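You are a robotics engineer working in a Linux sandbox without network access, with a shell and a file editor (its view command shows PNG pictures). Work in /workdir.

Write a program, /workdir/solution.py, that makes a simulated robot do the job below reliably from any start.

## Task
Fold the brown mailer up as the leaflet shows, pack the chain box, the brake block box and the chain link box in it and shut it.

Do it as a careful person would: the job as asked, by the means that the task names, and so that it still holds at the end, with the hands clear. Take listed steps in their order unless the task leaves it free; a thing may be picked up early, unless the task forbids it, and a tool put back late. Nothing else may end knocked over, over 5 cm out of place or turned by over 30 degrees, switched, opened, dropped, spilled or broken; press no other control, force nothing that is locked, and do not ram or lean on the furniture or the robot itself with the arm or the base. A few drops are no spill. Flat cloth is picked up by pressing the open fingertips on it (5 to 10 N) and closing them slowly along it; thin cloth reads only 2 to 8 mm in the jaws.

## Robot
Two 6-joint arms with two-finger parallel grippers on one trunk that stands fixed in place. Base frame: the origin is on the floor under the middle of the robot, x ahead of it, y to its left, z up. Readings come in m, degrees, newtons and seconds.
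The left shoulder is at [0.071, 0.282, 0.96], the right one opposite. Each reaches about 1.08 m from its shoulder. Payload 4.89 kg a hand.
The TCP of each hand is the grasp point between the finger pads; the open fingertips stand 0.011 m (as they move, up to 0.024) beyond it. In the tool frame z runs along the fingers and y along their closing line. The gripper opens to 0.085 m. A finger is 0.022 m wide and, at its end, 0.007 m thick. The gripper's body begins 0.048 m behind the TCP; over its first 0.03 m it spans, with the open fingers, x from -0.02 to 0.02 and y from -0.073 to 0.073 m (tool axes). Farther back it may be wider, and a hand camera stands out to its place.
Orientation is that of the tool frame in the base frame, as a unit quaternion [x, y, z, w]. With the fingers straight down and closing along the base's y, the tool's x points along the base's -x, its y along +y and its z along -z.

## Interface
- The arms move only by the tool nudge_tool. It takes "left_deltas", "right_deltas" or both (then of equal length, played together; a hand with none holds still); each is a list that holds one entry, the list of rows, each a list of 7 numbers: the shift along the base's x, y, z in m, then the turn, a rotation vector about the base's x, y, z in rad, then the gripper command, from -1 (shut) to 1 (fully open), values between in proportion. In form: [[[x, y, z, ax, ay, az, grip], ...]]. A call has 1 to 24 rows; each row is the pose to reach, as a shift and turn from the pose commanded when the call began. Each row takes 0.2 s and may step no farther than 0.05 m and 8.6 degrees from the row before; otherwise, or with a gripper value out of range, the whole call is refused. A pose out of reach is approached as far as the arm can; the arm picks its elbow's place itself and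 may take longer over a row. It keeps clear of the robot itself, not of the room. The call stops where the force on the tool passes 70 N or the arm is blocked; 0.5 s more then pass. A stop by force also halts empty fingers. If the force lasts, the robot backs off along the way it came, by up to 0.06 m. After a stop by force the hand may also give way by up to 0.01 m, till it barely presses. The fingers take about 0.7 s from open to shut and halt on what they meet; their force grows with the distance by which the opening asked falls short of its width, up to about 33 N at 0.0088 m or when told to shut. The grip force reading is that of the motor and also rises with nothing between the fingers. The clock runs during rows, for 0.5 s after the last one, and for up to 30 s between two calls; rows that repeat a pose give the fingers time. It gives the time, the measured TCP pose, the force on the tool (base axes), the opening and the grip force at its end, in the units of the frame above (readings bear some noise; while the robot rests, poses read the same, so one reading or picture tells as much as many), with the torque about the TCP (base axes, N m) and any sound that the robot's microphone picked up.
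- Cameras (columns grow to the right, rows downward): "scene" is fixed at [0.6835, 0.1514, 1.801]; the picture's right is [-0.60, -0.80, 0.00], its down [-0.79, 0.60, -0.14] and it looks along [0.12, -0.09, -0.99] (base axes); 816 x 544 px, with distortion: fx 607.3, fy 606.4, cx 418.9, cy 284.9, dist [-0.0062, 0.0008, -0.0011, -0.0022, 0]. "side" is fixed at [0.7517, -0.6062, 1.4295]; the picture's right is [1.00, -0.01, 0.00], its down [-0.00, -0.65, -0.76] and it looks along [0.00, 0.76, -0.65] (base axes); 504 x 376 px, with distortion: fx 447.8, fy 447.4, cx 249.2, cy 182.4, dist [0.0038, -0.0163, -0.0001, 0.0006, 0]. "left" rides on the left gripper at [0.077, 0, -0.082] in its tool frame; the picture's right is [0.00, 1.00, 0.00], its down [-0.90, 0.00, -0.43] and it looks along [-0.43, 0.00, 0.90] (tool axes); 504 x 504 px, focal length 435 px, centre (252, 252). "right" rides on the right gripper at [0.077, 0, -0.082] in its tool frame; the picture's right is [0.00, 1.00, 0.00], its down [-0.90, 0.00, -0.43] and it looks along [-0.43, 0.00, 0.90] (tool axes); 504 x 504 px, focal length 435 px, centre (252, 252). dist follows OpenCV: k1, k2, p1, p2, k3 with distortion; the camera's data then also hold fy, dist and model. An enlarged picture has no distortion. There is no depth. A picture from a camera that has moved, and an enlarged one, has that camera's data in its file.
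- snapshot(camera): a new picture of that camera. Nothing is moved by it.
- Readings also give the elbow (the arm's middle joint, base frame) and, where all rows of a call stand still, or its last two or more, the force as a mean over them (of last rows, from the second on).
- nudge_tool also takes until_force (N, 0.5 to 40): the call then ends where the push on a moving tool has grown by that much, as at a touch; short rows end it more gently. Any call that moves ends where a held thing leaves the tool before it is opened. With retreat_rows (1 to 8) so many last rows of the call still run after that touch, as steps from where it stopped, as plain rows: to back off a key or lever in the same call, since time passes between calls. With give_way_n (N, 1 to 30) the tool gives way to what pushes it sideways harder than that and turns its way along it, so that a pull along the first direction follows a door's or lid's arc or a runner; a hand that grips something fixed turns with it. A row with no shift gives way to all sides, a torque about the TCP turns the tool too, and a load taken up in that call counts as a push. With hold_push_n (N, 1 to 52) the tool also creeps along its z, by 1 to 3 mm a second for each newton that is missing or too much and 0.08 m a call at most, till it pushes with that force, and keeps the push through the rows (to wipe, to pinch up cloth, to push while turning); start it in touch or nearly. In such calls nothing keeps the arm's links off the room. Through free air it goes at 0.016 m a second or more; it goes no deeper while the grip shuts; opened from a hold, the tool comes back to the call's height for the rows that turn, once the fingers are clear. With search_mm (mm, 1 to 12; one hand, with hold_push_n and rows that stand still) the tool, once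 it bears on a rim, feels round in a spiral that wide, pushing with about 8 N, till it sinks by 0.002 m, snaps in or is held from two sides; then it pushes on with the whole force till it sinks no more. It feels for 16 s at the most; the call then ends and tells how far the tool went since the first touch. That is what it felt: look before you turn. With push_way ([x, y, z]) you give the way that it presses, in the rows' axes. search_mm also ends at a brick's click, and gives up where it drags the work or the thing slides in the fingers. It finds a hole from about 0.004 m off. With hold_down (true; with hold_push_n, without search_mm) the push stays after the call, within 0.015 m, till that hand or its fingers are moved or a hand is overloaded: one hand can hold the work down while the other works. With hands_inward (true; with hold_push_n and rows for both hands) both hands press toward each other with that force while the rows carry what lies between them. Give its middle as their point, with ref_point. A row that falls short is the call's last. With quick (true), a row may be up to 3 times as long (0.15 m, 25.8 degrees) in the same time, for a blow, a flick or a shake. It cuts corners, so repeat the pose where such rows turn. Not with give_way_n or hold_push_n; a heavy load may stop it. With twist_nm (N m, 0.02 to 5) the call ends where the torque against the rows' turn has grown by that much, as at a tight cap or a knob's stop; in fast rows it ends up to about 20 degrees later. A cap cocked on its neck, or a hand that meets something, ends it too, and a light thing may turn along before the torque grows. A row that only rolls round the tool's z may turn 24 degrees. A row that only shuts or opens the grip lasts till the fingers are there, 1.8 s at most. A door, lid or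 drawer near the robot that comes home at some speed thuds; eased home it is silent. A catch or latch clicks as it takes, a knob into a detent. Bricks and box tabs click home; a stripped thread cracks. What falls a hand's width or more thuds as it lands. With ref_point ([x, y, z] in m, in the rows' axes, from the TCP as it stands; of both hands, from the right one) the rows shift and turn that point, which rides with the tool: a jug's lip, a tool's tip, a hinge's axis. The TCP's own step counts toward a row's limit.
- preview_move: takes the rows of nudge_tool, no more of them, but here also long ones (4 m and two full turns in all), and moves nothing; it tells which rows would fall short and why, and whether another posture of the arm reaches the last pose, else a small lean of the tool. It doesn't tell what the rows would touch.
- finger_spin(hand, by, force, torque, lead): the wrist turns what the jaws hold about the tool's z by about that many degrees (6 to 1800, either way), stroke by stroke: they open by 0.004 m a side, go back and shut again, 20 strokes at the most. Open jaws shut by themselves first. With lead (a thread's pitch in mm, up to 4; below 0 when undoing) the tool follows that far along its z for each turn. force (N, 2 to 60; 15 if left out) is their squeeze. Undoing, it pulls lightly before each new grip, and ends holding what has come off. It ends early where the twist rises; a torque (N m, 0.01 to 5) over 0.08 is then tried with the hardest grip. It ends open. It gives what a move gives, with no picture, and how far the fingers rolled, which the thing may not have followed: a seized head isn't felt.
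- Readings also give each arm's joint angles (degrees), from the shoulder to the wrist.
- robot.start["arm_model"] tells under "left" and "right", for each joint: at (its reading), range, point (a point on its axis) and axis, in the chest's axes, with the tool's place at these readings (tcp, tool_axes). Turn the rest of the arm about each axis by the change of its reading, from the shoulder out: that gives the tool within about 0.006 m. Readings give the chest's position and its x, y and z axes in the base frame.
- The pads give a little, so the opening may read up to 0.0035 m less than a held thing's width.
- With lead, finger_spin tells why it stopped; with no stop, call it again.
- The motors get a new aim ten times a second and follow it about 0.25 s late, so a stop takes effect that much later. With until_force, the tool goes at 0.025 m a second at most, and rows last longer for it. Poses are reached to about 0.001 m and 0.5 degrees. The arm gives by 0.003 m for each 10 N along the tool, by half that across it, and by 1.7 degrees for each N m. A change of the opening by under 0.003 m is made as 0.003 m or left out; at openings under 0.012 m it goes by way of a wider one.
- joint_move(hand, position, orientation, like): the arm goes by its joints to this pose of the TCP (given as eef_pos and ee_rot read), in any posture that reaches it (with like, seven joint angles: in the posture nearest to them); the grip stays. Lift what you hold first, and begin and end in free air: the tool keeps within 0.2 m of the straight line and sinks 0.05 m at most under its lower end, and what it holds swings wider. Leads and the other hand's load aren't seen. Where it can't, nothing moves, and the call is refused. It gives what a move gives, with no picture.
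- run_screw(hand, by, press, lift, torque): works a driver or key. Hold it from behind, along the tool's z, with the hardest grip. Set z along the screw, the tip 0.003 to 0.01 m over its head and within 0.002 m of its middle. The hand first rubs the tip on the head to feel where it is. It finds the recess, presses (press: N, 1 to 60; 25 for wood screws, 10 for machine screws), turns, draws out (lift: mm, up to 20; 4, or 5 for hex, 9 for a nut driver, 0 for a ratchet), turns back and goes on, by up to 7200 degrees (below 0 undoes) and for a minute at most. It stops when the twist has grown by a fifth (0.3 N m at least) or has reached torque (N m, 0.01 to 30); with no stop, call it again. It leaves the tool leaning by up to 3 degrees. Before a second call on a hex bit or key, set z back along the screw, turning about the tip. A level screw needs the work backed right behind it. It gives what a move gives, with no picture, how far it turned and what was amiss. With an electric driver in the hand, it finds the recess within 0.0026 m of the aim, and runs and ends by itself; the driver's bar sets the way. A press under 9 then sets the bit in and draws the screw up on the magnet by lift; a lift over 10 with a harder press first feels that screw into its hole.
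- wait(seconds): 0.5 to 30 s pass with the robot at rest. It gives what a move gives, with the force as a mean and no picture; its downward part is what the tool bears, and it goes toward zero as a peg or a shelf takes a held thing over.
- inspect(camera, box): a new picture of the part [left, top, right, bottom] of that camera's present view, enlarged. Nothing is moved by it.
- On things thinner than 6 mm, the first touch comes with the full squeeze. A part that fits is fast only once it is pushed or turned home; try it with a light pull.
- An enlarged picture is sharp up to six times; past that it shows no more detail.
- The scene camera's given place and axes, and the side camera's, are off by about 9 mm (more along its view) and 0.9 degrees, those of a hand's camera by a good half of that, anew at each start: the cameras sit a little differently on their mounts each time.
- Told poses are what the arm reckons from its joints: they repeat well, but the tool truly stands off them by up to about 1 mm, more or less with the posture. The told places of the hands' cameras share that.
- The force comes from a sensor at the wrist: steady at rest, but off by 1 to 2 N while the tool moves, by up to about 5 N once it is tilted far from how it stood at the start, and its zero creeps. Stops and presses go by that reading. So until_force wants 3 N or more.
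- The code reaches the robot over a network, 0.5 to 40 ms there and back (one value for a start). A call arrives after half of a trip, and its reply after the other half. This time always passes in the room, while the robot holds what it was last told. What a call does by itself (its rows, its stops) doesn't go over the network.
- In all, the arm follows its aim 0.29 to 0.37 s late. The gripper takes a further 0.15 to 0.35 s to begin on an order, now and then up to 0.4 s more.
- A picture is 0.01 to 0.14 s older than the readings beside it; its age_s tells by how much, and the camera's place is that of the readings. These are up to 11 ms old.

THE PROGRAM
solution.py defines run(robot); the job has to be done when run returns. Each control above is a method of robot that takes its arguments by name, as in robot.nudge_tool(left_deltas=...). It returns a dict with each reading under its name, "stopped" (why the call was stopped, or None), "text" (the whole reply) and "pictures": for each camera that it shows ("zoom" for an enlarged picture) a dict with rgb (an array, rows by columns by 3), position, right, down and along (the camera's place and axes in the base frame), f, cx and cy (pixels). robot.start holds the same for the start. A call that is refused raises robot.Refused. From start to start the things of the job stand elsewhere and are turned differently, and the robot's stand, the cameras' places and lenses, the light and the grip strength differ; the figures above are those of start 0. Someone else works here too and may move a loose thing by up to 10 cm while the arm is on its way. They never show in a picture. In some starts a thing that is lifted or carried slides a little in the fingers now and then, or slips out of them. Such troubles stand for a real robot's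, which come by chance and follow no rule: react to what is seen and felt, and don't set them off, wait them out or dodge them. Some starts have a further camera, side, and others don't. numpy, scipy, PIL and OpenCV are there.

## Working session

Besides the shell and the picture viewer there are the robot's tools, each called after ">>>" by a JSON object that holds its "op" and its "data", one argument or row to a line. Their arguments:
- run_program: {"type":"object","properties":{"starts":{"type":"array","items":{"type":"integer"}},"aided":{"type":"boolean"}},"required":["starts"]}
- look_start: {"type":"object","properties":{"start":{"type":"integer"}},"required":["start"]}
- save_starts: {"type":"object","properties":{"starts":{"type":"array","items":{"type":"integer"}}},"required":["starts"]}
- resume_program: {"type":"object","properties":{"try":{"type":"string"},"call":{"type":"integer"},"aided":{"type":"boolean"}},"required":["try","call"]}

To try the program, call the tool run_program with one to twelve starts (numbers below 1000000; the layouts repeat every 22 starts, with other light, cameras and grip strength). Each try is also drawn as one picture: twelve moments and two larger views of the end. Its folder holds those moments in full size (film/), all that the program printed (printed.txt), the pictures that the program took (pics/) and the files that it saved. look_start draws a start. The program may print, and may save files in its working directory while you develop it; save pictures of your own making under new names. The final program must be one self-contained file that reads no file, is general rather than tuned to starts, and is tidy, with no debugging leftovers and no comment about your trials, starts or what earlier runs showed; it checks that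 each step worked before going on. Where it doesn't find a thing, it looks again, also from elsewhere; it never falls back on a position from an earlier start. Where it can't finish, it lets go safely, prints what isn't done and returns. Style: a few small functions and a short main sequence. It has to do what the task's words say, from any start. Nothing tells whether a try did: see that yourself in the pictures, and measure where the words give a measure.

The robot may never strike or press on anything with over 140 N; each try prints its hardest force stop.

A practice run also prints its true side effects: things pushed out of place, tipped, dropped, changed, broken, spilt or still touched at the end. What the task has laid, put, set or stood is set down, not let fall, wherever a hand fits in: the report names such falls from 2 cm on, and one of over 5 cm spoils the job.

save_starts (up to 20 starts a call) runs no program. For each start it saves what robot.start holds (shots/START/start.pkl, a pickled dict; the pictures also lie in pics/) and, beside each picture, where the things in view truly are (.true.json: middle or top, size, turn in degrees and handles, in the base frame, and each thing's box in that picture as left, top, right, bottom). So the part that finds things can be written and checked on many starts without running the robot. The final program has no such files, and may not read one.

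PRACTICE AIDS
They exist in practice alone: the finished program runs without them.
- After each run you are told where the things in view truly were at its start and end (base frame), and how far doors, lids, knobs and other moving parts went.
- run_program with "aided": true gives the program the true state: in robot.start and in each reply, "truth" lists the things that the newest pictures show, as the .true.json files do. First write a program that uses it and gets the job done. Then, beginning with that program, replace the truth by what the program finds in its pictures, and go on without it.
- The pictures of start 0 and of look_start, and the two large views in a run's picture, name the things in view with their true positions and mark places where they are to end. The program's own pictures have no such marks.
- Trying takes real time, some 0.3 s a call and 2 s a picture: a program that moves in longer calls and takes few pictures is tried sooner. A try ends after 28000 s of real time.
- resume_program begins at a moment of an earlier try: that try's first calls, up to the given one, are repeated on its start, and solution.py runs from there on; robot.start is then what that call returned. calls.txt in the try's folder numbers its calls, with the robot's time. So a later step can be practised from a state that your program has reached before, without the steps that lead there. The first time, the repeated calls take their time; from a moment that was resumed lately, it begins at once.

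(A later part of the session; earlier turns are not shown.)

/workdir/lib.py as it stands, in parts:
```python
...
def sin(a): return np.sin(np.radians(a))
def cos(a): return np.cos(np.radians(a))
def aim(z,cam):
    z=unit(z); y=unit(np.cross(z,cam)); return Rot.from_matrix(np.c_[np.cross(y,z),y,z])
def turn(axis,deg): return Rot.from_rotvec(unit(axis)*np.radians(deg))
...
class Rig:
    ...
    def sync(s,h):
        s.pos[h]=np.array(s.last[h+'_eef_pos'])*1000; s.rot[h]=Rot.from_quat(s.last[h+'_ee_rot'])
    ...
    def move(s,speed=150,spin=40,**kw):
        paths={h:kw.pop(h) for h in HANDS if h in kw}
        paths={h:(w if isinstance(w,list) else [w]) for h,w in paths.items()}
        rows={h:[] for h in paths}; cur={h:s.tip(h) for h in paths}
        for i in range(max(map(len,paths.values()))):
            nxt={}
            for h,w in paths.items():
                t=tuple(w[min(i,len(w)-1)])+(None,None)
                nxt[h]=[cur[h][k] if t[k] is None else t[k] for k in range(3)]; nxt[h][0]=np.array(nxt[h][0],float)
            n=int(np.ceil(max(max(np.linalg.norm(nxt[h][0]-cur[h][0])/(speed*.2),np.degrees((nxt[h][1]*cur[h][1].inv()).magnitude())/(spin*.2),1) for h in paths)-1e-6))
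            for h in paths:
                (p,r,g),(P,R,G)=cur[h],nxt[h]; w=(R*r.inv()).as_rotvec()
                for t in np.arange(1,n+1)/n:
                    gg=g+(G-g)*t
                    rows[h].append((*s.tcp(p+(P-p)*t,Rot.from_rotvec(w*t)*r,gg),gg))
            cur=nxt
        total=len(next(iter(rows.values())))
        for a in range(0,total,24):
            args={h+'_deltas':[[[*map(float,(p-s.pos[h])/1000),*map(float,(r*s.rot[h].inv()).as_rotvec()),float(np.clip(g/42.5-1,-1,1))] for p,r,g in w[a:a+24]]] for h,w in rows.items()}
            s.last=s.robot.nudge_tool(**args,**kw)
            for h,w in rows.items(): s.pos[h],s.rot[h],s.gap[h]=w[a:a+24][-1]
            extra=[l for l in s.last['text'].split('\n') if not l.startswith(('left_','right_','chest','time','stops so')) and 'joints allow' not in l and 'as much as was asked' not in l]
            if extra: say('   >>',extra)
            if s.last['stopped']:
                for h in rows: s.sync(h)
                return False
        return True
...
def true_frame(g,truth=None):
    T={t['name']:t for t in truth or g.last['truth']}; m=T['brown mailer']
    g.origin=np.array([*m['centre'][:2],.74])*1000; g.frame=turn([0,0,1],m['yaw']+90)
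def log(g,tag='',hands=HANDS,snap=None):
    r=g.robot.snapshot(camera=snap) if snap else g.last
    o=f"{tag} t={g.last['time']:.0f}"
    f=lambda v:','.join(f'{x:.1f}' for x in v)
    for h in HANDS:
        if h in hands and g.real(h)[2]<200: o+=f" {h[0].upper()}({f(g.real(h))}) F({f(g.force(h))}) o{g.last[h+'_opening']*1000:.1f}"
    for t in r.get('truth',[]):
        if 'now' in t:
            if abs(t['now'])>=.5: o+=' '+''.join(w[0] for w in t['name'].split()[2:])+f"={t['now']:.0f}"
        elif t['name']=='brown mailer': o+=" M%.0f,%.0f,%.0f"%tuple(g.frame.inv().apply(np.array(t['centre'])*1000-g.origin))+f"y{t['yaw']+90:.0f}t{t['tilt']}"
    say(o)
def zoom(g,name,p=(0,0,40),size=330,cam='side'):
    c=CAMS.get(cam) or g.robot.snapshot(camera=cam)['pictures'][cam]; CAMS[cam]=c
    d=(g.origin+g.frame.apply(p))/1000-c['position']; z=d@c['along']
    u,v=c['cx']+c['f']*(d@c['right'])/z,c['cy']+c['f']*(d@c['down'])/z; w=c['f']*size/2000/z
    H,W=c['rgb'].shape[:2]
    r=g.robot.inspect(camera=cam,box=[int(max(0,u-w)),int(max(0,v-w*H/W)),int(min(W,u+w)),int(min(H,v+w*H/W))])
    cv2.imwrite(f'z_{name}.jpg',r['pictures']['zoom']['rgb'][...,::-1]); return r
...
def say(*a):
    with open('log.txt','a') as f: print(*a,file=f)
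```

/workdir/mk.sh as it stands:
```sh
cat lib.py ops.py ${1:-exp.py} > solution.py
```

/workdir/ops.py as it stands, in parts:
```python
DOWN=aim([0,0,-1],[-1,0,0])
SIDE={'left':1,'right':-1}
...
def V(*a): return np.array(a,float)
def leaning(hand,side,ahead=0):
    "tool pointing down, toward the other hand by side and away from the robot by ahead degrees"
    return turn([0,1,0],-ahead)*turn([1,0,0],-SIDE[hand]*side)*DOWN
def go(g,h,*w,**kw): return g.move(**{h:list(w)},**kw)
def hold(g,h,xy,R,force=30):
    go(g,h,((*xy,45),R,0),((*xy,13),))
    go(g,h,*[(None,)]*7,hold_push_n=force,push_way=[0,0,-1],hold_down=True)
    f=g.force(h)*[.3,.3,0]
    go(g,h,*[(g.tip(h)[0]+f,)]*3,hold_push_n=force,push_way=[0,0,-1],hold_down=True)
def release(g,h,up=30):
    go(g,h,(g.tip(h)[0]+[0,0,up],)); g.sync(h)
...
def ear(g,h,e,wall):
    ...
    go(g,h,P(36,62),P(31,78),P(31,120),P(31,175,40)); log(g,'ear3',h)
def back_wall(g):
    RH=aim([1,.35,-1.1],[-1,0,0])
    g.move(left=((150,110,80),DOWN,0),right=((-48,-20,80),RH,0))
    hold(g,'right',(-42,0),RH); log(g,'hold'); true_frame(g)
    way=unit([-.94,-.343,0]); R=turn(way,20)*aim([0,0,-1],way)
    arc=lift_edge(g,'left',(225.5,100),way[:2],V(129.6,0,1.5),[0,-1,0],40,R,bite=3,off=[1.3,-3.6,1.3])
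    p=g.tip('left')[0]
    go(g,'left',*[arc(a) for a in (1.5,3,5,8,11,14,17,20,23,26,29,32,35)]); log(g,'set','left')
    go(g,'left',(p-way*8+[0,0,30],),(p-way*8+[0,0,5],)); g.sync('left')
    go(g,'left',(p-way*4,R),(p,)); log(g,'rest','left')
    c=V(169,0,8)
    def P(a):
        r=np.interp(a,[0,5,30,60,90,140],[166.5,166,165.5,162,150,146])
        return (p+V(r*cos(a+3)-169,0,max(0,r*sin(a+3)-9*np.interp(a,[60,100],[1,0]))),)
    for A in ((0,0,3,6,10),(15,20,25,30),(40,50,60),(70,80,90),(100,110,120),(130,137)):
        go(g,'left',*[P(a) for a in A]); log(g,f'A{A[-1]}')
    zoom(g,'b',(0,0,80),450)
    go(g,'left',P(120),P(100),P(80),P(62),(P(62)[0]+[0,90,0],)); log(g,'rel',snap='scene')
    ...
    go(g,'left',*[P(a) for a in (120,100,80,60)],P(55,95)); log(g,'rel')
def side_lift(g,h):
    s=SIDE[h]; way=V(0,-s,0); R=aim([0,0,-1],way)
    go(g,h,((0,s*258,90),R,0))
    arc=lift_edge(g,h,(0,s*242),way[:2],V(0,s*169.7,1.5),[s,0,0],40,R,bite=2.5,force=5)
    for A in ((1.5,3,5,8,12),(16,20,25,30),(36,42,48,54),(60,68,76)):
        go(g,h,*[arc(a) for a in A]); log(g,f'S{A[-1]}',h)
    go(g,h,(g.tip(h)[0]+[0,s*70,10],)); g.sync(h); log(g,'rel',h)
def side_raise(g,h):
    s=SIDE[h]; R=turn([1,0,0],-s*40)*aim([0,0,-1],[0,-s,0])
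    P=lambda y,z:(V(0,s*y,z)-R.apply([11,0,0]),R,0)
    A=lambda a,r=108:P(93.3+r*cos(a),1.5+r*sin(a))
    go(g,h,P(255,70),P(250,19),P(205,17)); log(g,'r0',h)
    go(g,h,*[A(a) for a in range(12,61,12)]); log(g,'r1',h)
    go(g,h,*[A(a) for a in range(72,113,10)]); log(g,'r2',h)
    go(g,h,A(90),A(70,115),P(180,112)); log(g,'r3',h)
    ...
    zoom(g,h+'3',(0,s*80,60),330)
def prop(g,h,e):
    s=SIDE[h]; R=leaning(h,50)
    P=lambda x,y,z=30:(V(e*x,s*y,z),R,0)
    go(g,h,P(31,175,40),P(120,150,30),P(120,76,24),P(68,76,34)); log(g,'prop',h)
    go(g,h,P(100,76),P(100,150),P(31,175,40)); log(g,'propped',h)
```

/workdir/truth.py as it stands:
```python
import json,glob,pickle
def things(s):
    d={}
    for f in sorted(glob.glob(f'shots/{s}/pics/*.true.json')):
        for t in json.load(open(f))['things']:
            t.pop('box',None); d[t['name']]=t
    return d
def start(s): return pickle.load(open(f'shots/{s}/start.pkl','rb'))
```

```bash
cd /workdir
python - <<'E'
s=open('/workdir/ops.py').read()
a=s.index('def ear'); b=s.index('def back_wall')
s=s[:a]+'''def ear(g,h,e):
    "e=-1 front, +1 back"
    s=SIDE[h]
    P=lambda x,y,az=0,z=18:(V(e*x,s*y,z),turn([0,0,1],s*e*az)*leaning(h,56),0)
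    go(g,h,P(95,185,0,40),P(95,126)); log(g,'ear0',h)
    go(g,h,P(62,126),P(42,120),P(28,106,10),P(22,88,15),speed=80); log(g,'ear1',h)
    go(g,h,P(22,70,18),P(28,55,18),P(38,46,18),speed=60); log(g,'ear2',h)
    go(g,h,P(28,55,18),P(22,70,18),P(24,120,10),P(30,185,0,40)); log(g,'ear3',h)
'''+s[b:]
a=s.index("    for A in ((0,0,3,6,10)"); b=s.index('def side_lift')
s=s[:a]+'''    go(g,'left',*[P(a) for a in (0,0,3,6,10,15,20,25,30,40,50,60,70,80,90,100,110,120,126)]); log(g,'up')
    go(g,'left',P(100),P(80),P(58),(P(58)[0]+[0,90,0],)); log(g,'rel')
def back_over(g):
    release(g,'right')
    g.move(right=[((-40,-60,90),),((-10,-205,70),DOWN,85)],left=[((190,190,270),DOWN),((215,-20,270),leaning('left',10))])
    go(g,'right',((-10,-205,10),))
    go(g,'right',*[(None,)]*7,hold_push_n=30,push_way=[0,0,-1],hold_down=True); log(g,'hold')
    R=leaning('left',10)
    P=lambda a,r:(V(56.5+r*cos(a)+11+1.5*sin(a),-20,1.5+r*sin(a)-1.5*cos(a)),R)
    way=[P(75,195),P(95,185),P(115,160),P(133,125),P(150,85),P(160,65)]
    go(g,'left',((215,-20,185),),*way); log(g,'160')
    for a in (165,170):
        go(g,'left',P(a,63)); log(g,f'{a}')
    zoom(g,'b',(0,0,60),450)
    go(g,'left',*way[::-1],((120,-20,280),)); log(g,'rel')
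def front_wall(g):
    release(g,'right'); RH=leaning('right',30,12)
    g.move(left=[((-50,50,280),DOWN,0),((-150,50,60),)],right=[((-10,-190,70),RH,0),((-10,-30,40),)])
    hold(g,'right',(29,-30),RH); true_frame(g); log(g,'hold')
    def P(a,r=55):
        R=leaning('left',0,np.interp(a,[40,100,140],[35,0,12]))
        return (V(-56.5-r*cos(a)-1.5*sin(a),50,1.5+r*sin(a)-1.5*cos(a))+R.apply([11,0,0]),R)
    go(g,'left',P(10,82),P(-9,82),P(-10,70)); log(g,'under')
    go(g,'left',*[P(a,np.interp(a,[0,40],[64,55])) for a in range(0,141,10)]); log(g,'140')
    for a in (150,160,165,170):
        go(g,'left',P(a)); log(g,f'{a}')
    zoom(g,'f',(0,0,60),450)
    go(g,'left',*[P(a) for a in (150,120,100,80)],P(70,95)); log(g,'rel')
'''+s[b:]
s=s[:s.index('def prop')]
open('/workdir/ops.py','w').write(s)
s=open('/workdir/lib.py').read()
s=s.replace('''        elif t['name']=='brown mailer': o+=" M%.0f,%.0f,%.0f"%tuple(g.frame.inv().apply(np.array(t['centre'])*1000-g.origin))+f"y{t['yaw']+90:.0f}t{t['tilt']}"
    say(o)''','''        elif t['name']=='brown mailer': n['M']="%.0f,%.0f,%.0f"%tuple(np.round(g.frame.inv().apply(np.array(t['centre'])*1000-g.origin))+0)+f"y{t['yaw']+90:.0f}t{t['tilt']}"
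    say(o,*[f'{k}={v}' for k,v in sorted(n.items()) if STATE.get(k,'0')!=v]); STATE.update(n)
STATE={}''')
s=s.replace('''        if 'now' in t:
            if abs(t['now'])>=.5: o+=' '+''.join(w[0] for w in t['name'].split()[2:])+f"={t['now']:.0f}"
''','''        if 'now' in t: n[''.join(w[0] for w in t['name'].split()[2:])]=str(round(t['now']))
''').replace("    for t in r.get('truth',[]):\n","    n={}\n    for t in r.get('truth',[]):\n")
open('/workdir/lib.py','w').write(s)
E
cat > exp.py <<'E'
def run(robot):
    g=Rig(robot); true_frame(g); log(g,'start')
    back_wall(g); back_over(g); front_wall(g)
    go(g,'left',((-110,180,110),))
    ear(g,'left',-1); ear(g,'left',1)
    zoom(g,'c',(0,0,60),400)
E
sh mk.sh
```

```text
(no output)
```

>>> {"op": "resume_program", "data": {
  "try": "012_start12",
  "call": 5,
  "aided": true
}}

```text
start 12: the program ran to its end; ended at 103 s after 46 calls; force stops 0; side effects: mailer is still touched; mailer right dust is still touched; picture: runs/020_start12/film.png
truly, at the start (base frame, m): brown mailer middle [0.752, 0.211, 0.741], turned -90.0 degrees; chain box middle [0.687, -0.18, 0.758], turned 104.0 degrees; brown mailer inside top [0.756, 0.211, 0.743], turned -90.0 degrees; brake block box middle [0.772, -0.157, 0.758], turned 99.0 degrees; chain link box middle [0.857, -0.148, 0.757], turned 106.0 degrees; brown mailer left front ear middle [0.661, 0.326, 0.741], turned to -0.0 degrees (shut 90.0, open 0.0); brown mailer front wall middle [0.66, 0.211, 0.741], turned to 0.0 degrees (shut 90.0, open 0.0); brown mailer left outer wall middle [0.752, 0.341, 0.741], turned to -0.0 degrees (shut 90.0, open 0.0); brown mailer left wall top middle [0.752, 0.381, 0.741], turned to 0.0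 degrees (shut 90.0, open 0.0); order board middle [0.773, -0.162, 0.744], turned 102.0 degrees; brown mailer left inner wall middle [0.752, 0.42, 0.741], turned to 0.0 degrees (shut 90.0, open 0.0); brown mailer right front ear middle [0.661, 0.096, 0.741], turned to -0.0 degrees (shut 90.0, open 0.0); brown mailer left back ear middle [0.844, 0.327, 0.741], turned to 0.0 degrees (shut 90.0, open 0.0); brown mailer back wall middle [0.846, 0.212, 0.741], turned to -0.0 degrees (shut 90.0, open 0.0); brown mailer right outer wall middle [0.753, 0.081, 0.741], turned to -0.0 degrees (shut 90.0, open 0.0); brown mailer right inner wall middle [0.753, 0.002, 0.741], turned to 0.0 degrees (shut 90.0, open 0.0)
truly, at the end (base frame, m): brown mailer middle [0.713, 0.22, 0.741], turned -92.0 degrees; chain box middle [0.687, -0.18, 0.758], turned 104.0 degrees; brown mailer inside top [0.717, 0.22, 0.743], turned -92.0 degrees; brake block box middle [0.772, -0.157, 0.758], turned 99.0 degrees; chain link box middle [0.857, -0.148, 0.757], turned 106.0 degrees; brown mailer left inner wall middle [0.721, 0.429, 0.742], turned to -0.0 degrees (shut 90.0, open 0.0); brown mailer right outer wall middle [0.707, 0.091, 0.742], turned to 0.0 degrees (shut 90.0, open 0.0); brown mailer back wall middle [0.801, 0.217, 0.759], turned to 28.2 degrees (shut 90.0, open 0.0); brown mailer lid middle [0.79, 0.217, 0.81], turned to 113.2 degrees (shut 90.0, open 0.0); brown mailer right back ear middle [0.795, 0.102, 0.758], turned to 0.0 degrees (shut 90.0, open 0.0); brown mailer right lid wing middle [0.787, 0.108, 0.811], turned to -3.1 degrees (shut 90.0, open 0.0); brown mailer left wall top middle [0.72, 0.39, 0.742], turned to 0.0 degrees (shut 90.0, open 0.0); brown mailer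 tuck flap middle [0.729, 0.22, 0.871], turned to -16.0 degrees (shut 90.0, open 0.0); brown mailer front wall middle [0.62, 0.224, 0.742], turned to 0.0 degrees (shut 90.0, open 0.0); brown mailer right front ear middle [0.616, 0.109, 0.742], turned to 0.0 degrees (shut 90.0, open 0.0); brown mailer left outer wall middle [0.718, 0.35, 0.741], turned to -0.0 degrees (shut 90.0, open 0.0)
truly, parts that move: brown mailer left front ear turns from 90 (shut) to 0 (open) degrees: -0 at the start, -0 to 0.1 on the way, 0.1 at the end; brown mailer front wall turns from 90 (shut) to 0 (open) degrees: 0 at the start, 0 to 1.3 on the way, 0 at the end; brown mailer left outer wall turns from 90 (shut) to 0 (open) degrees: -0 at the start, -0 to 0.4 on the way, -0 at the end; brown mailer left wall top turns from 90 (shut) to 0 (open) degrees: 0 at the start, 0 to 0 on the way, 0 at the end; brown mailer left inner wall turns from 90 (shut) to 0 (open) degrees: 0 at the start, 0 to 0 on the way, -0 at the end; brown mailer right front ear turns from 90 (shut) to 0 (open) degrees: -0 at the start, -0 to -0 on the way, 0 at the end; brown mailer left back ear turns from 90 (shut) to 0 (open) degrees: 0 at the start, 0 to 0 on the way, 0 at the end; brown mailer back wall turns from 90 (shut) to 0 (open) degrees: -0 at the start, -0 to 117.5 on the way, 28.2 at the end
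```

```bash
cd /workdir && ./L; ./M
```

```text
== /workdir/runs/020_start12
start t=9 L(-6.3,-0.1,25.2) F(-0.4,0.4,-0.6) o85.3 M=0,0,2y-1t0
hold t=18 L(149.5,110.1,81.2) F(-0.2,-0.0,-0.2) o0.0 R(-41.8,0.1,9.8) F(-1.3,-0.2,29.1) o0.0 M=0,0,1y-1t0
down t=22 L(241.4,101.9,1.6) F(1.0,0.2,0.6) o0.0
edge t=25 L(238.3,100.7,2.7) F(7.7,1.6,-0.9) o0.0 M=0,0,2y-1t0
set t=28 L(220.6,101.4,58.4) F(9.4,4.6,2.3) o0.0 M=0,0,1y-1t0 bw=2 l=31 llw=11
rest t=32 L(238.2,101.5,2.3) F(0.4,0.3,-0.9) o0.0 M=0,0,2y-1t0 bw=0 l=7 llw=1
up t=36 L(-23.0,101.2,117.3) F(0.3,0.8,0.3) o0.0 R(-42.1,0.1,9.8) F(-1.3,-0.7,29.4) o0.0 bw=118 fw=1 l=22 llw=5
rel t=40 L(147.4,190.3,135.2) F(-0.2,-0.1,-0.5) o0.0 R(-42.1,0.1,9.8) F(-0.5,0.1,29.1) o0.0 M=0,0,1y-1t0 bw=52 llw=1
   >> ['left hand out of reach, approached as far as the arm can: row 12 (row 12: joint 3 at its end (1 is at the shoulder); short by 0.027 m and 1.0 degrees)']
hold t=48 R(-14.0,-188.8,2.2) F(-5.5,-8.9,29.0) o86.4 M=-1,-1,2y-1t0 bw=51 l=12
160 t=52 L(-3.2,34.2,29.3) F(-8.3,2.2,12.5) o0.0 R(-13.2,-188.6,2.2) F(-1.8,-6.8,29.1) o86.8 M=5,0,1y-2t0 bw=70 fw=0 l=138 llw=-2 rlw=-12 tf=-16
165 t=53 L(-3.0,34.4,23.3) F(-7.3,1.5,12.4) o0.0 R(-13.1,-188.6,2.2) F(-1.7,-7.2,29.6) o86.8 bw=73 l=140 llw=-9 rlw=-14 tf=-28
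170 t=54 L(-3.9,34.3,18.1) F(-6.4,3.0,12.3) o0.0 R(-13.1,-188.6,2.2) F(-1.7,-7.1,29.4) o86.8 bw=78 l=141 llw=-12 rlw=-16 tf=-39
rel t=59 R(-13.1,-188.6,2.2) F(-3.0,-7.7,30.2) o86.8 M=5,0,2y-2t0 bw=72 l=124 rlw=-4 tf=-16
hold t=70 L(-167.1,91.4,59.5) F(-0.3,0.3,-0.4) o0.0 R(22.7,-38.9,5.4) F(-1.9,-0.3,30.2) o0.0 M=0,0,1y-2t0 bw=28 l=113 rlw=-2
under t=73 L(-143.2,103.3,-19.6) F(-1.5,0.5,-2.8) o0.0 R(22.7,-38.9,5.4) F(-1.6,-0.4,30.2) o0.0
140 t=77 L(-34.9,103.4,34.8) F(-0.7,0.2,-1.1) o0.0 R(22.7,-38.9,5.4) F(-1.2,-0.2,29.8) o0.0 llw=-1
150 t=78 L(-30.1,103.0,27.1) F(-1.0,0.7,-0.8) o0.0 R(22.7,-38.9,5.4) F(-1.8,-1.1,30.3) o0.0
160 t=78 L(-25.1,103.6,18.3) F(-1.1,0.5,-1.6) o0.0 R(22.7,-38.9,5.4) F(-1.6,-1.0,30.8) o0.0
165 t=79 L(-23.5,103.1,13.8) F(-1.1,0.4,-2.0) o0.0 R(22.7,-38.9,5.4) F(-1.4,-0.9,30.5) o0.0
170 t=80 L(-23.1,103.1,9.3) F(-1.2,0.1,-1.2) o0.0 R(22.7,-38.9,5.4) F(-2.1,-0.8,30.3) o0.0
rel t=82 L(-109.9,102.9,85.9) F(-1.0,0.4,-1.8) o0.0 R(22.8,-38.9,5.4) F(-1.7,-1.3,30.4) o0.0
ear0 t=87 L(-104.4,178.4,15.6) F(2.4,1.2,0.3) o0.0 rlw=-3
ear1 t=90 L(-30.9,140.3,16.0) F(2.4,1.1,1.6) o0.0
ear2 t=92 L(-47.3,98.6,15.5) F(3.0,1.0,1.8) o0.0
ear3 t=94 L(-39.3,237.9,38.1) F(2.4,0.5,1.0) o0.0
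ear0 t=96 L(86.1,178.7,16.2) F(2.1,1.3,0.7) o0.0
ear1 t=98 L(12.8,140.5,15.9) F(1.6,1.4,-0.2) o0.0
ear2 t=100 L(28.6,98.2,16.1) F(1.1,1.2,-0.7) o0.0
ear3 t=102 L(20.6,238.4,38.0) F(2.2,0.7,0.2) o0.0
```

```bash
cd /workdir && python - <<'E'
s=open('/workdir/ops.py').read()
a=s.index("    go(g,'left',*[P(a) for a in (0,0,3"); b=s.index('def front_wall')
s=s[:a]+'''    go(g,'left',*[P(a) for a in (0,0,3,6,10,15,20,25,30,40,50,60,70,80,90,100,110,120)]); log(g,'up')
    go(g,'left',P(100),P(80),P(60),P(50)); log(g,'rel')
    release(g,'right')
    go(g,'right',((-40,-60,90),),((-10,-205,70),DOWN,85),((-10,-205,10),))
    go(g,'right',*[(None,)]*7,hold_push_n=30,push_way=[0,0,-1],hold_down=True); log(g,'hold')
    Q=lambda a,r,y:(V(56.5+r*cos(a)+11+1.5*sin(a),y,1.5+r*sin(a)-1.5*cos(a)),leaning('left',15))
    way=[P(60),P(75),P(90),P(110),Q(128,130,70),Q(146,92,40),Q(158,65,20)]
    go(g,'left',*way); log(g,'158')
    for a in (164,170):
        go(g,'left',Q(a,63,20)); log(g,f'{a}')
    zoom(g,'b',(0,0,60),450)
    go(g,'left',*way[::-1],(P(60)[0]+[0,100,0],)); log(g,'rel')
'''+s[b:]
s=s.replace("left=[((-50,50,280),DOWN,0),((-150,50,60),)]","left=[((-50,200,150),DOWN,0),((-150,50,60),)]")
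open('/workdir/ops.py','w').write(s)
s=open('/workdir/lib.py').read()
s=s.replace("if s.last['stopped']:","if s.last['stopped'] or 'out of reach' in s.last['text']:")
open('/workdir/lib.py','w').write(s)
E
sh mk.sh
```

```text
(no output)
```

>>> {"op": "resume_program", "data": {
  "try": "012_start12",
  "call": 5,
  "aided": true
}}

```text
start 12: the program crashed; ended at 53 s after 22 calls; force stops 0; side effects: mailer right side is still touched; mailer right inner is still touched; mailer right dust is still touched; picture: runs/021_start12/film.png
truly, at the start (base frame, m): brown mailer middle [0.752, 0.211, 0.741], turned -90.0 degrees; chain box middle [0.687, -0.18, 0.758], turned 104.0 degrees; brown mailer inside top [0.756, 0.211, 0.743], turned -90.0 degrees; brake block box middle [0.772, -0.157, 0.758], turned 99.0 degrees; chain link box middle [0.857, -0.148, 0.757], turned 106.0 degrees; brown mailer left front ear middle [0.661, 0.326, 0.741], turned to -0.0 degrees (shut 90.0, open 0.0); brown mailer front wall middle [0.66, 0.211, 0.741], turned to 0.0 degrees (shut 90.0, open 0.0); brown mailer left outer wall middle [0.752, 0.341, 0.741], turned to -0.0 degrees (shut 90.0, open 0.0); brown mailer left wall top middle [0.752, 0.381, 0.741], turned to 0.0 degrees (shut 90.0, open 0.0); order board middle [0.773, -0.162, 0.744], turned 102.0 degrees; brown mailer left inner wall middle [0.752, 0.42, 0.741], turned to 0.0 degrees (shut 90.0, open 0.0); brown mailer right front ear middle [0.661, 0.096, 0.741], turned to -0.0 degrees (shut 90.0, open 0.0); brown mailer left back ear middle [0.844, 0.327, 0.741], turned to 0.0 degrees (shut 90.0, open 0.0); brown mailer back wall middle [0.846, 0.212, 0.741], turned to -0.0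 degrees (shut 90.0, open 0.0); brown mailer right outer wall middle [0.753, 0.081, 0.741], turned to -0.0 degrees (shut 90.0, open 0.0); brown mailer right inner wall middle [0.753, 0.002, 0.741], turned to 0.0 degrees (shut 90.0, open 0.0)
truly, at the end (base frame, m): brown mailer middle [0.722, 0.205, 0.742], turned -95.0 degrees; chain box middle [0.687, -0.18, 0.758], turned 104.0 degrees; brown mailer inside top [0.726, 0.205, 0.743], turned -95.0 degrees; brake block box middle [0.772, -0.157, 0.758], turned 99.0 degrees; chain link box middle [0.857, -0.148, 0.757], turned 106.0 degrees; brown mailer right inner wall middle [0.703, -0.003, 0.742], turned to -0.2 degrees (shut 90.0, open 0.0); brown mailer right wall top middle [0.707, 0.036, 0.741], turned to 0.4 degrees (shut 90.0, open 0.0); brown mailer right outer wall middle [0.71, 0.076, 0.741], turned to -0.0 degrees (shut 90.0, open 0.0); brown mailer right back ear middle [0.747, 0.089, 0.771], turned to -19.7 degrees (shut 90.0, open 0.0); brown mailer right lid wing middle [0.664, 0.101, 0.812], turned to -8.6 degrees (shut 90.0, open 0.0); brown mailer right front ear middle [0.62, 0.099, 0.742], turned to 0.1 degrees (shut 90.0, open 0.0); order board middle [0.773, -0.162, 0.744], turned 102.0 degrees; brown mailer left back ear middle [0.767, 0.315, 0.771], turned to -19.7 degrees (shut 90.0, open 0.0); brown mailer left inner wall middle [0.74, 0.414, 0.742], turned to 0.0 degrees (shut 90.0, open 0.0); brown mailer left wall top middle [0.737, 0.375, 0.742], turned to 0.0 degrees (shut 90.0, open 0.0); brown mailer back wall middle [0.75, 0.203, 0.766], turned to 138.9 degrees (shut 90.0, open 0.0)
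truly, parts that move: brown mailer left front ear turns from 90 (shut) to 0 (open) degrees: -0 at the start, -0 to -0 on the way, 0 at the end; brown mailer front wall turns from 90 (shut) to 0 (open) degrees: 0 at the start, 0 to 1.3 on the way, 1 at the end; brown mailer left outer wall turns from 90 (shut) to 0 (open) degrees: -0 at the start, -0 to 0.4 on the way, 0.4 at the end; brown mailer left wall top turns from 90 (shut) to 0 (open) degrees: 0 at the start, 0 to 0 on the way, 0 at the end; brown mailer left inner wall turns from 90 (shut) to 0 (open) degrees: 0 at the start, 0 to 0 on the way, 0 at the end; brown mailer right front ear turns from 90 (shut) to 0 (open) degrees: -0 at the start, -0 to 0.1 on the way, 0.1 at the end; brown mailer left back ear turns from 90 (shut) to 0 (open) degrees: 0 at the start, -36.3 to 0 on the way, -19.7 at the end; brown mailer back wall turns from 90 (shut) to 0 (open) degrees: -0 at the start, -0 to 154.4 on the way, 138.9 at the end
Traceback (most recent call last):
  File "solution.py", line 190, in run
    back_wall(g); back_over(g); front_wall(g)
                  ^^^^^^^^^
NameError: name 'back_over' is not defined
```

```bash
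cd /workdir && ./L; ./M
```

```text
== /workdir/runs/021_start12
start t=9 L(-6.3,-0.1,25.2) F(-0.4,0.4,-0.6) o85.3 M=0,0,2y-1t0
hold t=18 L(149.5,110.1,81.2) F(-0.2,-0.0,-0.2) o0.0 R(-41.8,0.1,9.8) F(-1.3,-0.2,29.1) o0.0 M=0,0,1y-1t0
down t=22 L(241.4,101.9,1.6) F(1.0,0.2,0.6) o0.0
edge t=25 L(238.3,100.7,2.7) F(7.7,1.6,-0.9) o0.0 M=0,0,2y-1t0
set t=28 L(220.6,101.4,58.4) F(9.4,4.6,2.3) o0.0 M=0,0,1y-1t0 bw=2 l=31 llw=11
rest t=32 L(238.2,101.5,2.3) F(0.4,0.3,-0.9) o0.0 M=0,0,2y-1t0 bw=0 l=7 llw=1
up t=36 L(-10.5,101.3,126.2) F(0.4,-0.3,0.4) o0.0 R(-42.1,0.1,9.8) F(-1.7,-0.5,29.8) o0.0 bw=111 fw=1 l=23 llw=5
rel t=38 L(166.8,101.3,124.1) F(0.5,0.5,-0.8) o0.0 R(-42.1,0.1,9.8) F(-2.0,-0.2,29.4) o0.0 M=0,0,1y-1t0 bw=48 l=12 llw=1
hold t=44 L(167.5,101.3,123.8) F(0.2,0.1,-0.9) o0.0 R(-9.5,-203.8,0.9) F(-5.7,-2.6,29.1) o86.0 M=-1,-1,2y-1t0
158 t=47 L(6.6,29.1,45.5) F(-13.5,21.2,41.6) o0.0 R(-8.5,-205.5,0.0) F(-2.8,-5.8,27.9) o86.8 M=10,-5,1y-4t0 bw=144 l=38 lbe=-11 rbe=-12 rlw=-9
164 t=48 L(4.7,27.8,41.1) F(-19.9,19.4,48.8) o0.0 R(-8.5,-205.5,0.0) F(-2.3,-6.2,28.1) o86.8 bw=148 l=34 lbe=-22 rbe=-22
170 t=49 L(6.0,25.1,34.2) F(-12.6,12.4,48.0) o0.0 R(-7.5,-206.0,-0.1) F(0.1,-6.8,28.7) o86.8 M=16,-6,1y-5t0 bw=154 l=29 lbe=-35 rbe=-35 rlw=-8
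rel t=53 L(143.0,201.1,137.5) F(0.3,0.4,-0.1) o0.0 R(-7.4,-205.8,-0.2) F(-2.5,-8.9,30.8) o86.8 M=16,-6,2y-5t0 bw=139 lbe=-20 rbe=-20 rlw=-9
```

```bash
cd /workdir
python - <<'E'
s=open('/workdir/ops.py').read()
a=s.index("    go(g,'left',P(100),P(80),P(60),P(50))"); b=s.index('def side_lift')
s=s[:a]+'''    Q=lambda a,r,y:(V(56.5+r*cos(a)+11+1.5*sin(a),y,1.5+r*sin(a)-1.5*cos(a)),leaning('left',20))
    go(g,'left',Q(124,110,80),Q(130,70,65)); log(g,'130')
    go(g,'left',Q(141,66,65)); log(g,'141')
    zoom(g,'b',(0,0,60),450)
    go(g,'left',Q(124,110,80),P(100),P(80),P(65),(P(65)[0]+[0,100,0],)); log(g,'rel')
def front_wall(g):
    release(g,'right'); RH=leaning('right',35,5)
    g.move(left=[((-50,200,150),DOWN,0),((-150,45,60),)],right=[((-20,-10,50),),((20,-20,50),RH)])
    hold(g,'right',(25,-20),RH); true_frame(g); log(g,'hold')
    def P(a,r=55):
        R=leaning('left',0,np.interp(a,[40,100],[35,0]))
        return (V(-56.5-r*cos(a)-1.5*sin(a),45,1.5+r*sin(a)-1.5*cos(a))+R.apply([11,0,0]),R)
    go(g,'left',P(10,82),P(-9,82),P(-10,70)); log(g,'under')
    go(g,'left',*[P(a,np.interp(a,[0,40],[64,55])) for a in range(1,142,10)]); log(g,'141')
    go(g,'left',*[P(a) for a in (120,100,80,65)],P(60,95)); log(g,'rel')
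def prop(g,h):
    s=SIDE[h]; R=leaning(h,25)
    P=lambda x,y,z:(V(x,s*y,z),R,0)
    go(g,h,P(-135,150,50),P(-125,65,42),P(-100,65,42),P(-69,65,55)); log(g,'prop',h)
    go(g,h,P(-110,65,50),P(-110,150,60),P(0,200,120),P(170,200,120),P(170,100,120),P(120,100,140),P(55,100,150)); log(g,'prop',h)
    go(g,h,P(135,100,135),P(135,210,135)); log(g,'propped',h)
def press_ears(g,h):
    s=SIDE[h]; R=turn([1,0,0],-s*10)*aim([0,0,-1],[0,-s,0])
    go(g,h,((0,s*93,95),R,76),((0,s*93,79),))
    for G in (76,66,56,46,36,26):
        go(g,h,(None,None,G),(None,),(None,))
        go(g,h,*[(None,)]*5,hold_push_n=8,push_way=[0,0,-1]); g.sync(h); log(g,f'ears{G}',h)
    go(g,h,*[(None,)]*7,hold_push_n=15,push_way=[0,0,-1],hold_down=True); log(g,f'ears',h)
    zoom(g,'e',(0,s*60,60),330)
'''+s[b:]
open('/workdir/ops.py','w').write(s)
E
cat > exp.py <<'E'
def run(robot):
    g=Rig(robot); true_frame(g); log(g,'start')
    back_wall(g); front_wall(g)
    go(g,'left',((-110,180,110),))
    ear(g,'left',-1); ear(g,'left',1)
    release(g,'right')
    g.move(right=[((0,-60,110),),((0,-190,110),leaning('right',50))],left=[((0,175,110),),((0,40,110),leaning('left',30))])
    hold(g,'left',(0,5),leaning('left',30)); true_frame(g); log(g,'hold')
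    ear(g,'right',-1); ear(g,'right',1)
    prop(g,'right')
    side_lift(g,'right'); side_raise(g,'right')
    release(g,'left',90)
    zoom(g,'c',(0,0,60),400)
    press_ears(g,'left')
E
sh mk.sh
```

```text
(no output)
```

>>> {"op": "resume_program", "data": {
  "try": "012_start12",
  "call": 5,
  "aided": true
}}

```text
start 12: the program ran to its end; ended at 172 s after 82 calls; force stops 0; side effects: mailer left dust is still touched; mailer left back ear is still touched; picture: runs/022_start12/film.png
truly, at the start (base frame, m): brown mailer middle [0.752, 0.211, 0.741], turned -90.0 degrees; chain box middle [0.687, -0.18, 0.758], turned 104.0 degrees; brown mailer inside top [0.756, 0.211, 0.743], turned -90.0 degrees; brake block box middle [0.772, -0.157, 0.758], turned 99.0 degrees; chain link box middle [0.857, -0.148, 0.757], turned 106.0 degrees; brown mailer left front ear middle [0.661, 0.326, 0.741], turned to -0.0 degrees (shut 90.0, open 0.0); brown mailer front wall middle [0.66, 0.211, 0.741], turned to 0.0 degrees (shut 90.0, open 0.0); brown mailer left outer wall middle [0.752, 0.341, 0.741], turned to -0.0 degrees (shut 90.0, open 0.0); brown mailer left wall top middle [0.752, 0.381, 0.741], turned to 0.0 degrees (shut 90.0, open 0.0); order board middle [0.773, -0.162, 0.744], turned 102.0 degrees; brown mailer left inner wall middle [0.752, 0.42, 0.741], turned to 0.0 degrees (shut 90.0, open 0.0); brown mailer right front ear middle [0.661, 0.096, 0.741], turned to -0.0 degrees (shut 90.0, open 0.0); brown mailer left back ear middle [0.844, 0.327, 0.741], turned to 0.0 degrees (shut 90.0, open 0.0); brown mailer back wall middle [0.846, 0.212, 0.741], turned to -0.0 degrees (shut 90.0, open 0.0); brown mailer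 right outer wall middle [0.753, 0.081, 0.741], turned to -0.0 degrees (shut 90.0, open 0.0); brown mailer right inner wall middle [0.753, 0.002, 0.741], turned to 0.0 degrees (shut 90.0, open 0.0)
truly, at the end (base frame, m): brown mailer middle [0.705, 0.21, 0.742], turned -90.0 degrees; chain box middle [0.687, -0.18, 0.758], turned 104.0 degrees; brown mailer inside top [0.709, 0.21, 0.743], turned -90.0 degrees; brake block box middle [0.772, -0.157, 0.758], turned 99.0 degrees; chain link box middle [0.857, -0.148, 0.757], turned 106.0 degrees; brown mailer left back ear middle [0.735, 0.306, 0.776], turned to 75.7 degrees (shut 90.0, open 0.0); brown mailer right inner wall middle [0.706, 0.044, 0.827], turned to 31.0 degrees (shut 90.0, open 0.0); brown mailer left front ear middle [0.659, 0.304, 0.783], turned to 80.2 degrees (shut 90.0, open 0.0); brown mailer left lid wing middle [0.771, 0.319, 0.867], turned to -4.4 degrees (shut 90.0, open 0.0); brown mailer left outer wall middle [0.704, 0.34, 0.742], turned to 0.3 degrees (shut 90.0, open 0.0); brown mailer right wall top middle [0.706, 0.058, 0.791], turned to 1.4 degrees (shut 90.0, open 0.0); brown mailer left wall top middle [0.704, 0.38, 0.742], turned to -0.0 degrees (shut 90.0, open 0.0); brown mailer back wall middle [0.76, 0.21, 0.778], turned to 92.3 degrees (shut 90.0, open 0.0); brown mailer right lid wing middle [0.767, 0.101, 0.868], turned to 5.4 degrees (shut 90.0, open 0.0); brown mailer lid middle [0.769, 0.21, 0.868], turned to -13.4 degrees (shut 90.0, open 0.0); brown mailer right outer wall middle [0.706, 0.088, 0.765], turned to 39.9 degrees (shut 90.0, open 0.0)
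truly, parts that move: brown mailer left front ear turns from 90 (shut) to 0 (open) degrees: -0 at the start, -4.9 to 162.7 on the way, 80.2 at the end; brown mailer front wall turns from 90 (shut) to 0 (open) degrees: 0 at the start, 0 to 138 on the way, 68.6 at the end; brown mailer left outer wall turns from 90 (shut) to 0 (open) degrees: -0 at the start, -0 to 0.4 on the way, 0.3 at the end; brown mailer left wall top turns from 90 (shut) to 0 (open) degrees: 0 at the start, 0 to 0 on the way, -0 at the end; brown mailer left inner wall turns from 90 (shut) to 0 (open) degrees: 0 at the start, 0 to 0 on the way, -0 at the end; brown mailer right front ear turns from 90 (shut) to 0 (open) degrees: -0 at the start, -4.9 to 162 on the way, 82.5 at the end; brown mailer left back ear turns from 90 (shut) to 0 (open) degrees: 0 at the start, -5.4 to 159.3 on the way, 75.7 at the end; brown mailer back wall turns from 90 (shut) to 0 (open) degrees: -0 at the start, -0 to 138 on the way, 92.3 at the end
```

```bash
cd /workdir && ./L; ./M
```

```text
== /workdir/runs/022_start12
start t=9 L(-6.3,-0.1,25.2) F(-0.4,0.4,-0.6) o85.3 M=0,0,2y-1t0
hold t=18 L(149.5,110.1,81.2) F(-0.2,-0.0,-0.2) o0.0 R(-41.8,0.1,9.8) F(-1.3,-0.2,29.1) o0.0 M=0,0,1y-1t0
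down t=22 L(241.4,101.9,1.6) F(1.0,0.2,0.6) o0.0
edge t=25 L(238.3,100.7,2.7) F(7.7,1.6,-0.9) o0.0 M=0,0,2y-1t0
set t=28 L(220.6,101.4,58.4) F(9.4,4.6,2.3) o0.0 M=0,0,1y-1t0 bw=2 l=31 llw=11
rest t=32 L(238.2,101.5,2.3) F(0.4,0.3,-0.9) o0.0 M=0,0,2y-1t0 bw=0 l=7 llw=1
up t=36 L(-10.5,101.3,126.2) F(0.4,-0.3,0.4) o0.0 R(-42.1,0.1,9.8) F(-1.7,-0.5,29.8) o0.0 bw=111 fw=1 l=23 llw=5
130 t=38 L(24.1,65.3,56.7) F(1.8,1.1,1.9) o0.0 R(-41.8,-0.1,9.8) F(-1.4,-1.2,28.9) o0.0 M=0,-1,1y-1t0 bw=130 l=9 llw=1
141 t=38 L(18.5,65.5,48.4) F(2.6,-0.1,9.4) o0.0 R(-41.9,-0.2,9.8) F(-1.3,-0.9,29.1) o0.0 bw=138 l=-2 lbe=-5 tf=-1
rel t=42 L(128.8,201.2,142.5) F(0.4,0.1,-0.2) o0.0 R(-41.8,-0.1,9.8) F(-0.6,-1.2,29.5) o0.0 bw=65 lbe=-1 rbe=-1
hold t=51 L(-150.0,46.9,59.6) F(-0.0,0.2,-0.5) o0.0 R(25.1,-18.8,4.8) F(-0.2,-0.0,28.9) o0.0 M=0,0,1y-1t0 l=8
under t=53 L(-134.1,45.6,-18.7) F(-1.9,0.3,-2.6) o0.0 R(25.1,-18.8,4.8) F(-0.6,0.4,29.2) o0.0
141 t=57 L(-27.6,45.7,38.1) F(-6.7,-0.5,3.9) o0.0 R(25.6,-19.0,4.9) F(1.6,0.6,27.9) o0.0 bw=64 fw=138 lfe=-5 rfe=-5
rel t=59 L(-115.4,45.9,77.9) F(-1.2,0.4,-2.1) o0.0 R(25.5,-19.0,4.9) F(1.3,0.1,28.7) o0.0 fw=69 lfe=-1 rfe=-1
ear0 t=64 L(-95.4,126.6,17.3) F(2.4,0.4,1.3) o0.0
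ear1 t=66 L(-22.0,88.9,17.6) F(2.6,1.8,1.6) o0.0 fw=79 lfe=99
ear2 t=68 L(-37.6,46.8,17.4) F(3.9,1.6,2.0) o0.0 fw=62 lfe=163
ear3 t=71 L(-29.4,185.1,39.1) F(2.1,0.5,0.6) o0.0 lfe=83
ear0 t=74 L(95.1,126.7,17.7) F(1.6,1.7,0.4) o0.0
ear1 t=77 L(22.0,89.1,17.9) F(1.9,1.6,-0.7) o0.0 bw=76 lbe=98
ear2 t=79 L(38.2,47.0,18.1) F(1.0,1.4,0.0) o0.0 bw=56 lbe=159
ear3 t=81 L(29.9,185.8,39.7) F(2.2,0.0,0.9) o0.0 lbe=81
hold t=91 L(0.7,6.7,3.5) F(-1.5,0.2,27.8) o0.0 R(3.9,-189.1,111.3) F(-0.4,0.6,-0.8) o0.0 M=0,0,1y-2t0
ear0 t=93 R(-95.7,-125.7,19.0) F(-0.7,0.5,-1.5) o0.0
ear1 t=96 R(-22.0,-88.1,19.0) F(-0.7,-0.8,-1.8) o0.0 fw=75 rfe=100
ear2 t=98 R(-37.8,-46.6,18.0) F(0.4,-0.3,-2.5) o0.0 fw=62 rfe=162
ear3 t=101 R(-30.4,-185.0,40.4) F(-0.7,0.9,-0.9) o0.0 rfe=82
ear0 t=103 R(95.6,-126.2,17.8) F(-0.5,0.6,-1.5) o0.0
ear1 t=105 R(22.4,-88.5,17.9) F(-0.5,-0.5,-0.6) o0.0 bw=77 rbe=99
ear2 t=107 R(37.8,-46.5,17.8) F(-1.7,0.2,-0.5) o0.0 bw=58 rbe=160
ear3 t=109 R(29.6,-185.1,40.0) F(-0.3,1.0,-1.3) o0.0 rbe=82
prop t=112 R(-69.8,-65.1,54.1) F(-4.2,-0.0,-1.1) o0.0 M=1,1,1y1t0 fw=85 lfe=79
prop t=119 R(57.0,-101.0,150.6) F(5.4,0.1,-1.5) o0.0 M=1,1,1y0t0 bw=78 fw=69 l=29 lbe=78 rlw=19
propped t=121 R(134.8,-210.1,135.0) F(-0.7,0.3,-0.9) o0.0 bw=66 l=13 rlw=5
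down t=127 R(0.2,-257.0,-0.1) F(-1.1,-0.3,1.9) o0.0
edge t=130 R(0.3,-254.0,0.3) F(-0.6,-5.8,0.9) o0.0
S12 t=132 R(0.1,-252.6,14.3) F(-1.0,-10.3,0.8) o0.0 riw=6 rwt=5
S30 t=133 R(0.1,-245.4,35.9) F(-3.1,-9.2,2.7) o0.0 riw=15 rwt=14
S54 t=135 R(-0.2,-224.8,59.6) F(-4.2,-6.4,7.3) o0.0 riw=44 rwt=11
S76 t=136 R(-0.3,-199.0,71.5) F(-3.1,-2.5,4.9) o0.0 riw=67 rwt=10
rel t=137 R(-0.0,-268.2,79.1) F(-0.4,0.1,0.9) o0.0 riw=30 rwt=0
r0 t=140 R(0.6,-213.7,10.5) F(-0.6,-0.4,-1.3) o0.0 riw=36 row=1 rwt=2
r1 t=142 R(0.2,-156.0,87.9) F(-0.6,-1.1,-1.4) o0.0 riw=45 row=44 rwt=6
r2 t=143 R(-0.3,-61.1,96.2) F(-0.4,-0.9,2.0) o0.0 bw=65 fw=68 rbe=101 rfe=102 riw=52 row=95 rwt=9
r3 t=145 R(-0.3,-188.4,104.8) F(-0.7,0.8,-0.7) o0.0 rbe=82 rfe=82 riw=31 row=43 rwt=1
ears76 t=153 L(0.2,93.5,73.9) F(0.5,0.5,6.9) o78.1 M=0,1,2y0t0 bw=67 fw=69 lbe=77
ears66 t=157 L(0.4,93.8,71.4) F(0.8,0.0,6.7) o67.3 bw=73 l=12 lbe=76
ears56 t=160 L(0.4,93.7,69.9) F(0.4,0.1,6.9) o56.9 bw=77 lfe=80
ears46 t=163 L(0.4,93.4,68.6) F(-0.3,0.2,7.5) o46.1 bw=81 l=6 lbe=77 llw=-2
ears36 t=166 L(0.7,93.4,67.3) F(-1.0,0.2,7.4) o37.1 bw=84 l=3 llw=-3
ears26 t=169 L(0.3,93.4,66.0) F(-1.9,0.1,7.4) o27.7 bw=86 l=-1
ears t=172 L(0.1,93.7,57.1) F(-2.3,0.1,6.5) o29.2 bw=92 l=-13 lbe=76 llw=-4 row=40
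```

View /workdir/tmp/m.jpg

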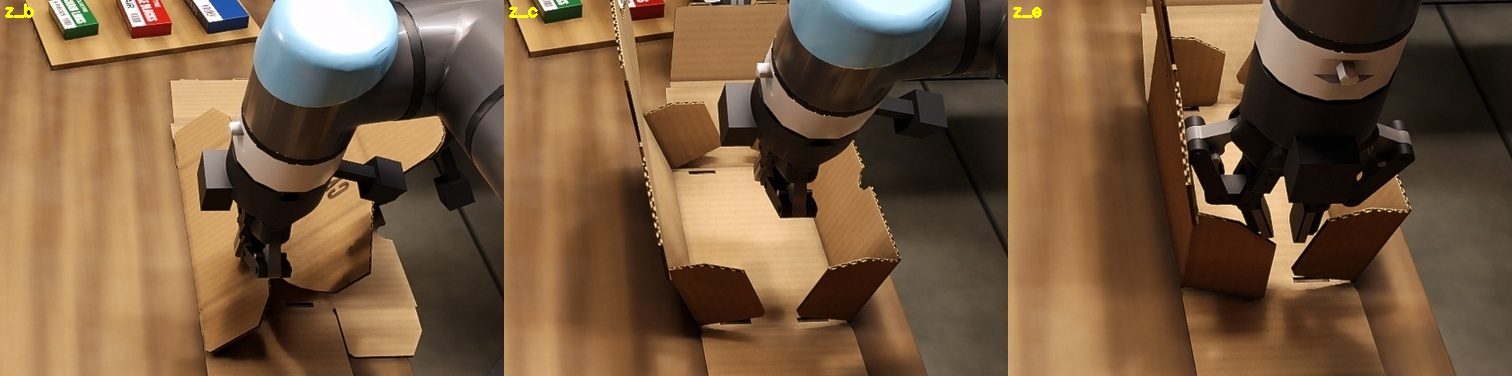

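```bash
cd /workdir && python -c "
from truth import *
seen={}
for s in range(6):
    for k,t in things(s).items(): seen.setdefault(k,t)
for k,t in seen.items():
    if 'right' not in k: print(t)
" | cut -c1-330; grep -n ' 14[5-9]\.' runs/022_start12/calls.txt
```

```text
{'name': 'brown mailer', 'centre': [0.781, 0.225, 0.741], 'size': [0.186, 0.113, 0.003], 'yaw': -74.0, 'tilt': 0, 'foot_top_z': [0.74, 0.743]}
{'name': 'chain box', 'centre': [0.736, -0.157, 0.758], 'size': [0.115, 0.052, 0.018], 'yaw': 105.0, 'tilt': 0, 'foot_top_z': [0.749, 0.767]}
{'name': 'brown mailer inside', 'top': [0.785, 0.226, 0.743], 'size': [0.142, 0.086], 'yaw': -74.0}
{'name': 'brake block box', 'centre': [0.82, -0.133, 0.758], 'size': [0.085, 0.048, 0.018], 'yaw': 100.0, 'tilt': 0, 'foot_top_z': [0.749, 0.767]}
{'name': 'chain link box', 'centre': [0.905, -0.123, 0.757], 'size': [0.066, 0.042, 0.017], 'yaw': 107.0, 'tilt': 0, 'foot_top_z': [0.749, 0.766]}
{'name': 'brown mailer left front ear', 'centre': [0.662, 0.311, 0.741], 'handles': [[0.66, 0.33, 0.741]], 'moves': 'turns', 'axis': [0.96, 0.28, 0.0], 'pivot': [0.666, 0.286, 0.741], 'now': -0.0, 'shut_open': [90.0, 0.0]}
{'name': 'brown mailer left outer wall', 'centre': [0.745, 0.35, 0.741], 'moves': 'turns', 'axis': [0.96, 0.28, 0.0], 'pivot': [0.756, 0.315, 0.741], 'now': -0.0, 'shut_open': [90.0, 0.0]}
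{'name': 'brown mailer left wall top', 'centre': [0.734, 0.389, 0.741], 'moves': 'turns', 'axis': [0.96, 0.28, 0.0], 'pivot': [0.735, 0.385, 0.741], 'now': 0.0, 'shut_open': [90.0, 0.0]}
{'name': 'brown mailer left inner wall', 'centre': [0.724, 0.426, 0.741], 'handles': [[0.716, 0.453, 0.741]], 'moves': 'turns', 'axis': [0.96, 0.28, 0.0], 'pivot': [0.734, 0.392, 0.741], 'now': 0.0, 'shut_open': [90.0, 0.0]}
{'name': 'brown mailer front wall', 'centre': [0.692, 0.2, 0.741], 'moves': 'turns', 'axis': [-0.28, 0.96, 0.0], 'pivot': [0.727, 0.21, 0.741], 'now': 0.0, 'shut_open': [90.0, 0.0]}
{'name': 'brown mailer left back ear', 'centre': [0.838, 0.361, 0.741], 'handles': [[0.829, 0.379, 0.741]], 'moves': 'turns', 'axis': [0.96, 0.28, 0.0], 'pivot': [0.847, 0.338, 0.741], 'now': 0.0, 'shut_open': [90.0, 0.0]}
{'name': 'brown mailer back wall', 'centre': [0.871, 0.251, 0.741], 'moves': 'turns', 'axis': [0.28, -0.96, 0.0], 'pivot': [0.836, 0.241, 0.741], 'now': -0.0, 'shut_open': [90.0, 0.0]}
{'name': 'brown mailer left lid wing', 'centre': [0.928, 0.381, 0.741], 'handles': [[0.93, 0.412, 0.741]], 'moves': 'turns', 'axis': [0.96, 0.28, 0.0], 'pivot': [0.934, 0.355, 0.741], 'now': 0.0, 'shut_open': [90.0, 0.0]}
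{'name': 'order board', 'centre': [0.821, -0.138, 0.744], 'size': [0.15, 0.26, 0.009], 'yaw': 103.0, 'tilt': 0, 'foot_top_z': [0.74, 0.749]}
70:70 145.3 s nudge_tool
71:71 146.6 s nudge_tool
72:72 146.6 s inspect
73:73 149.9 s nudge_tool
```

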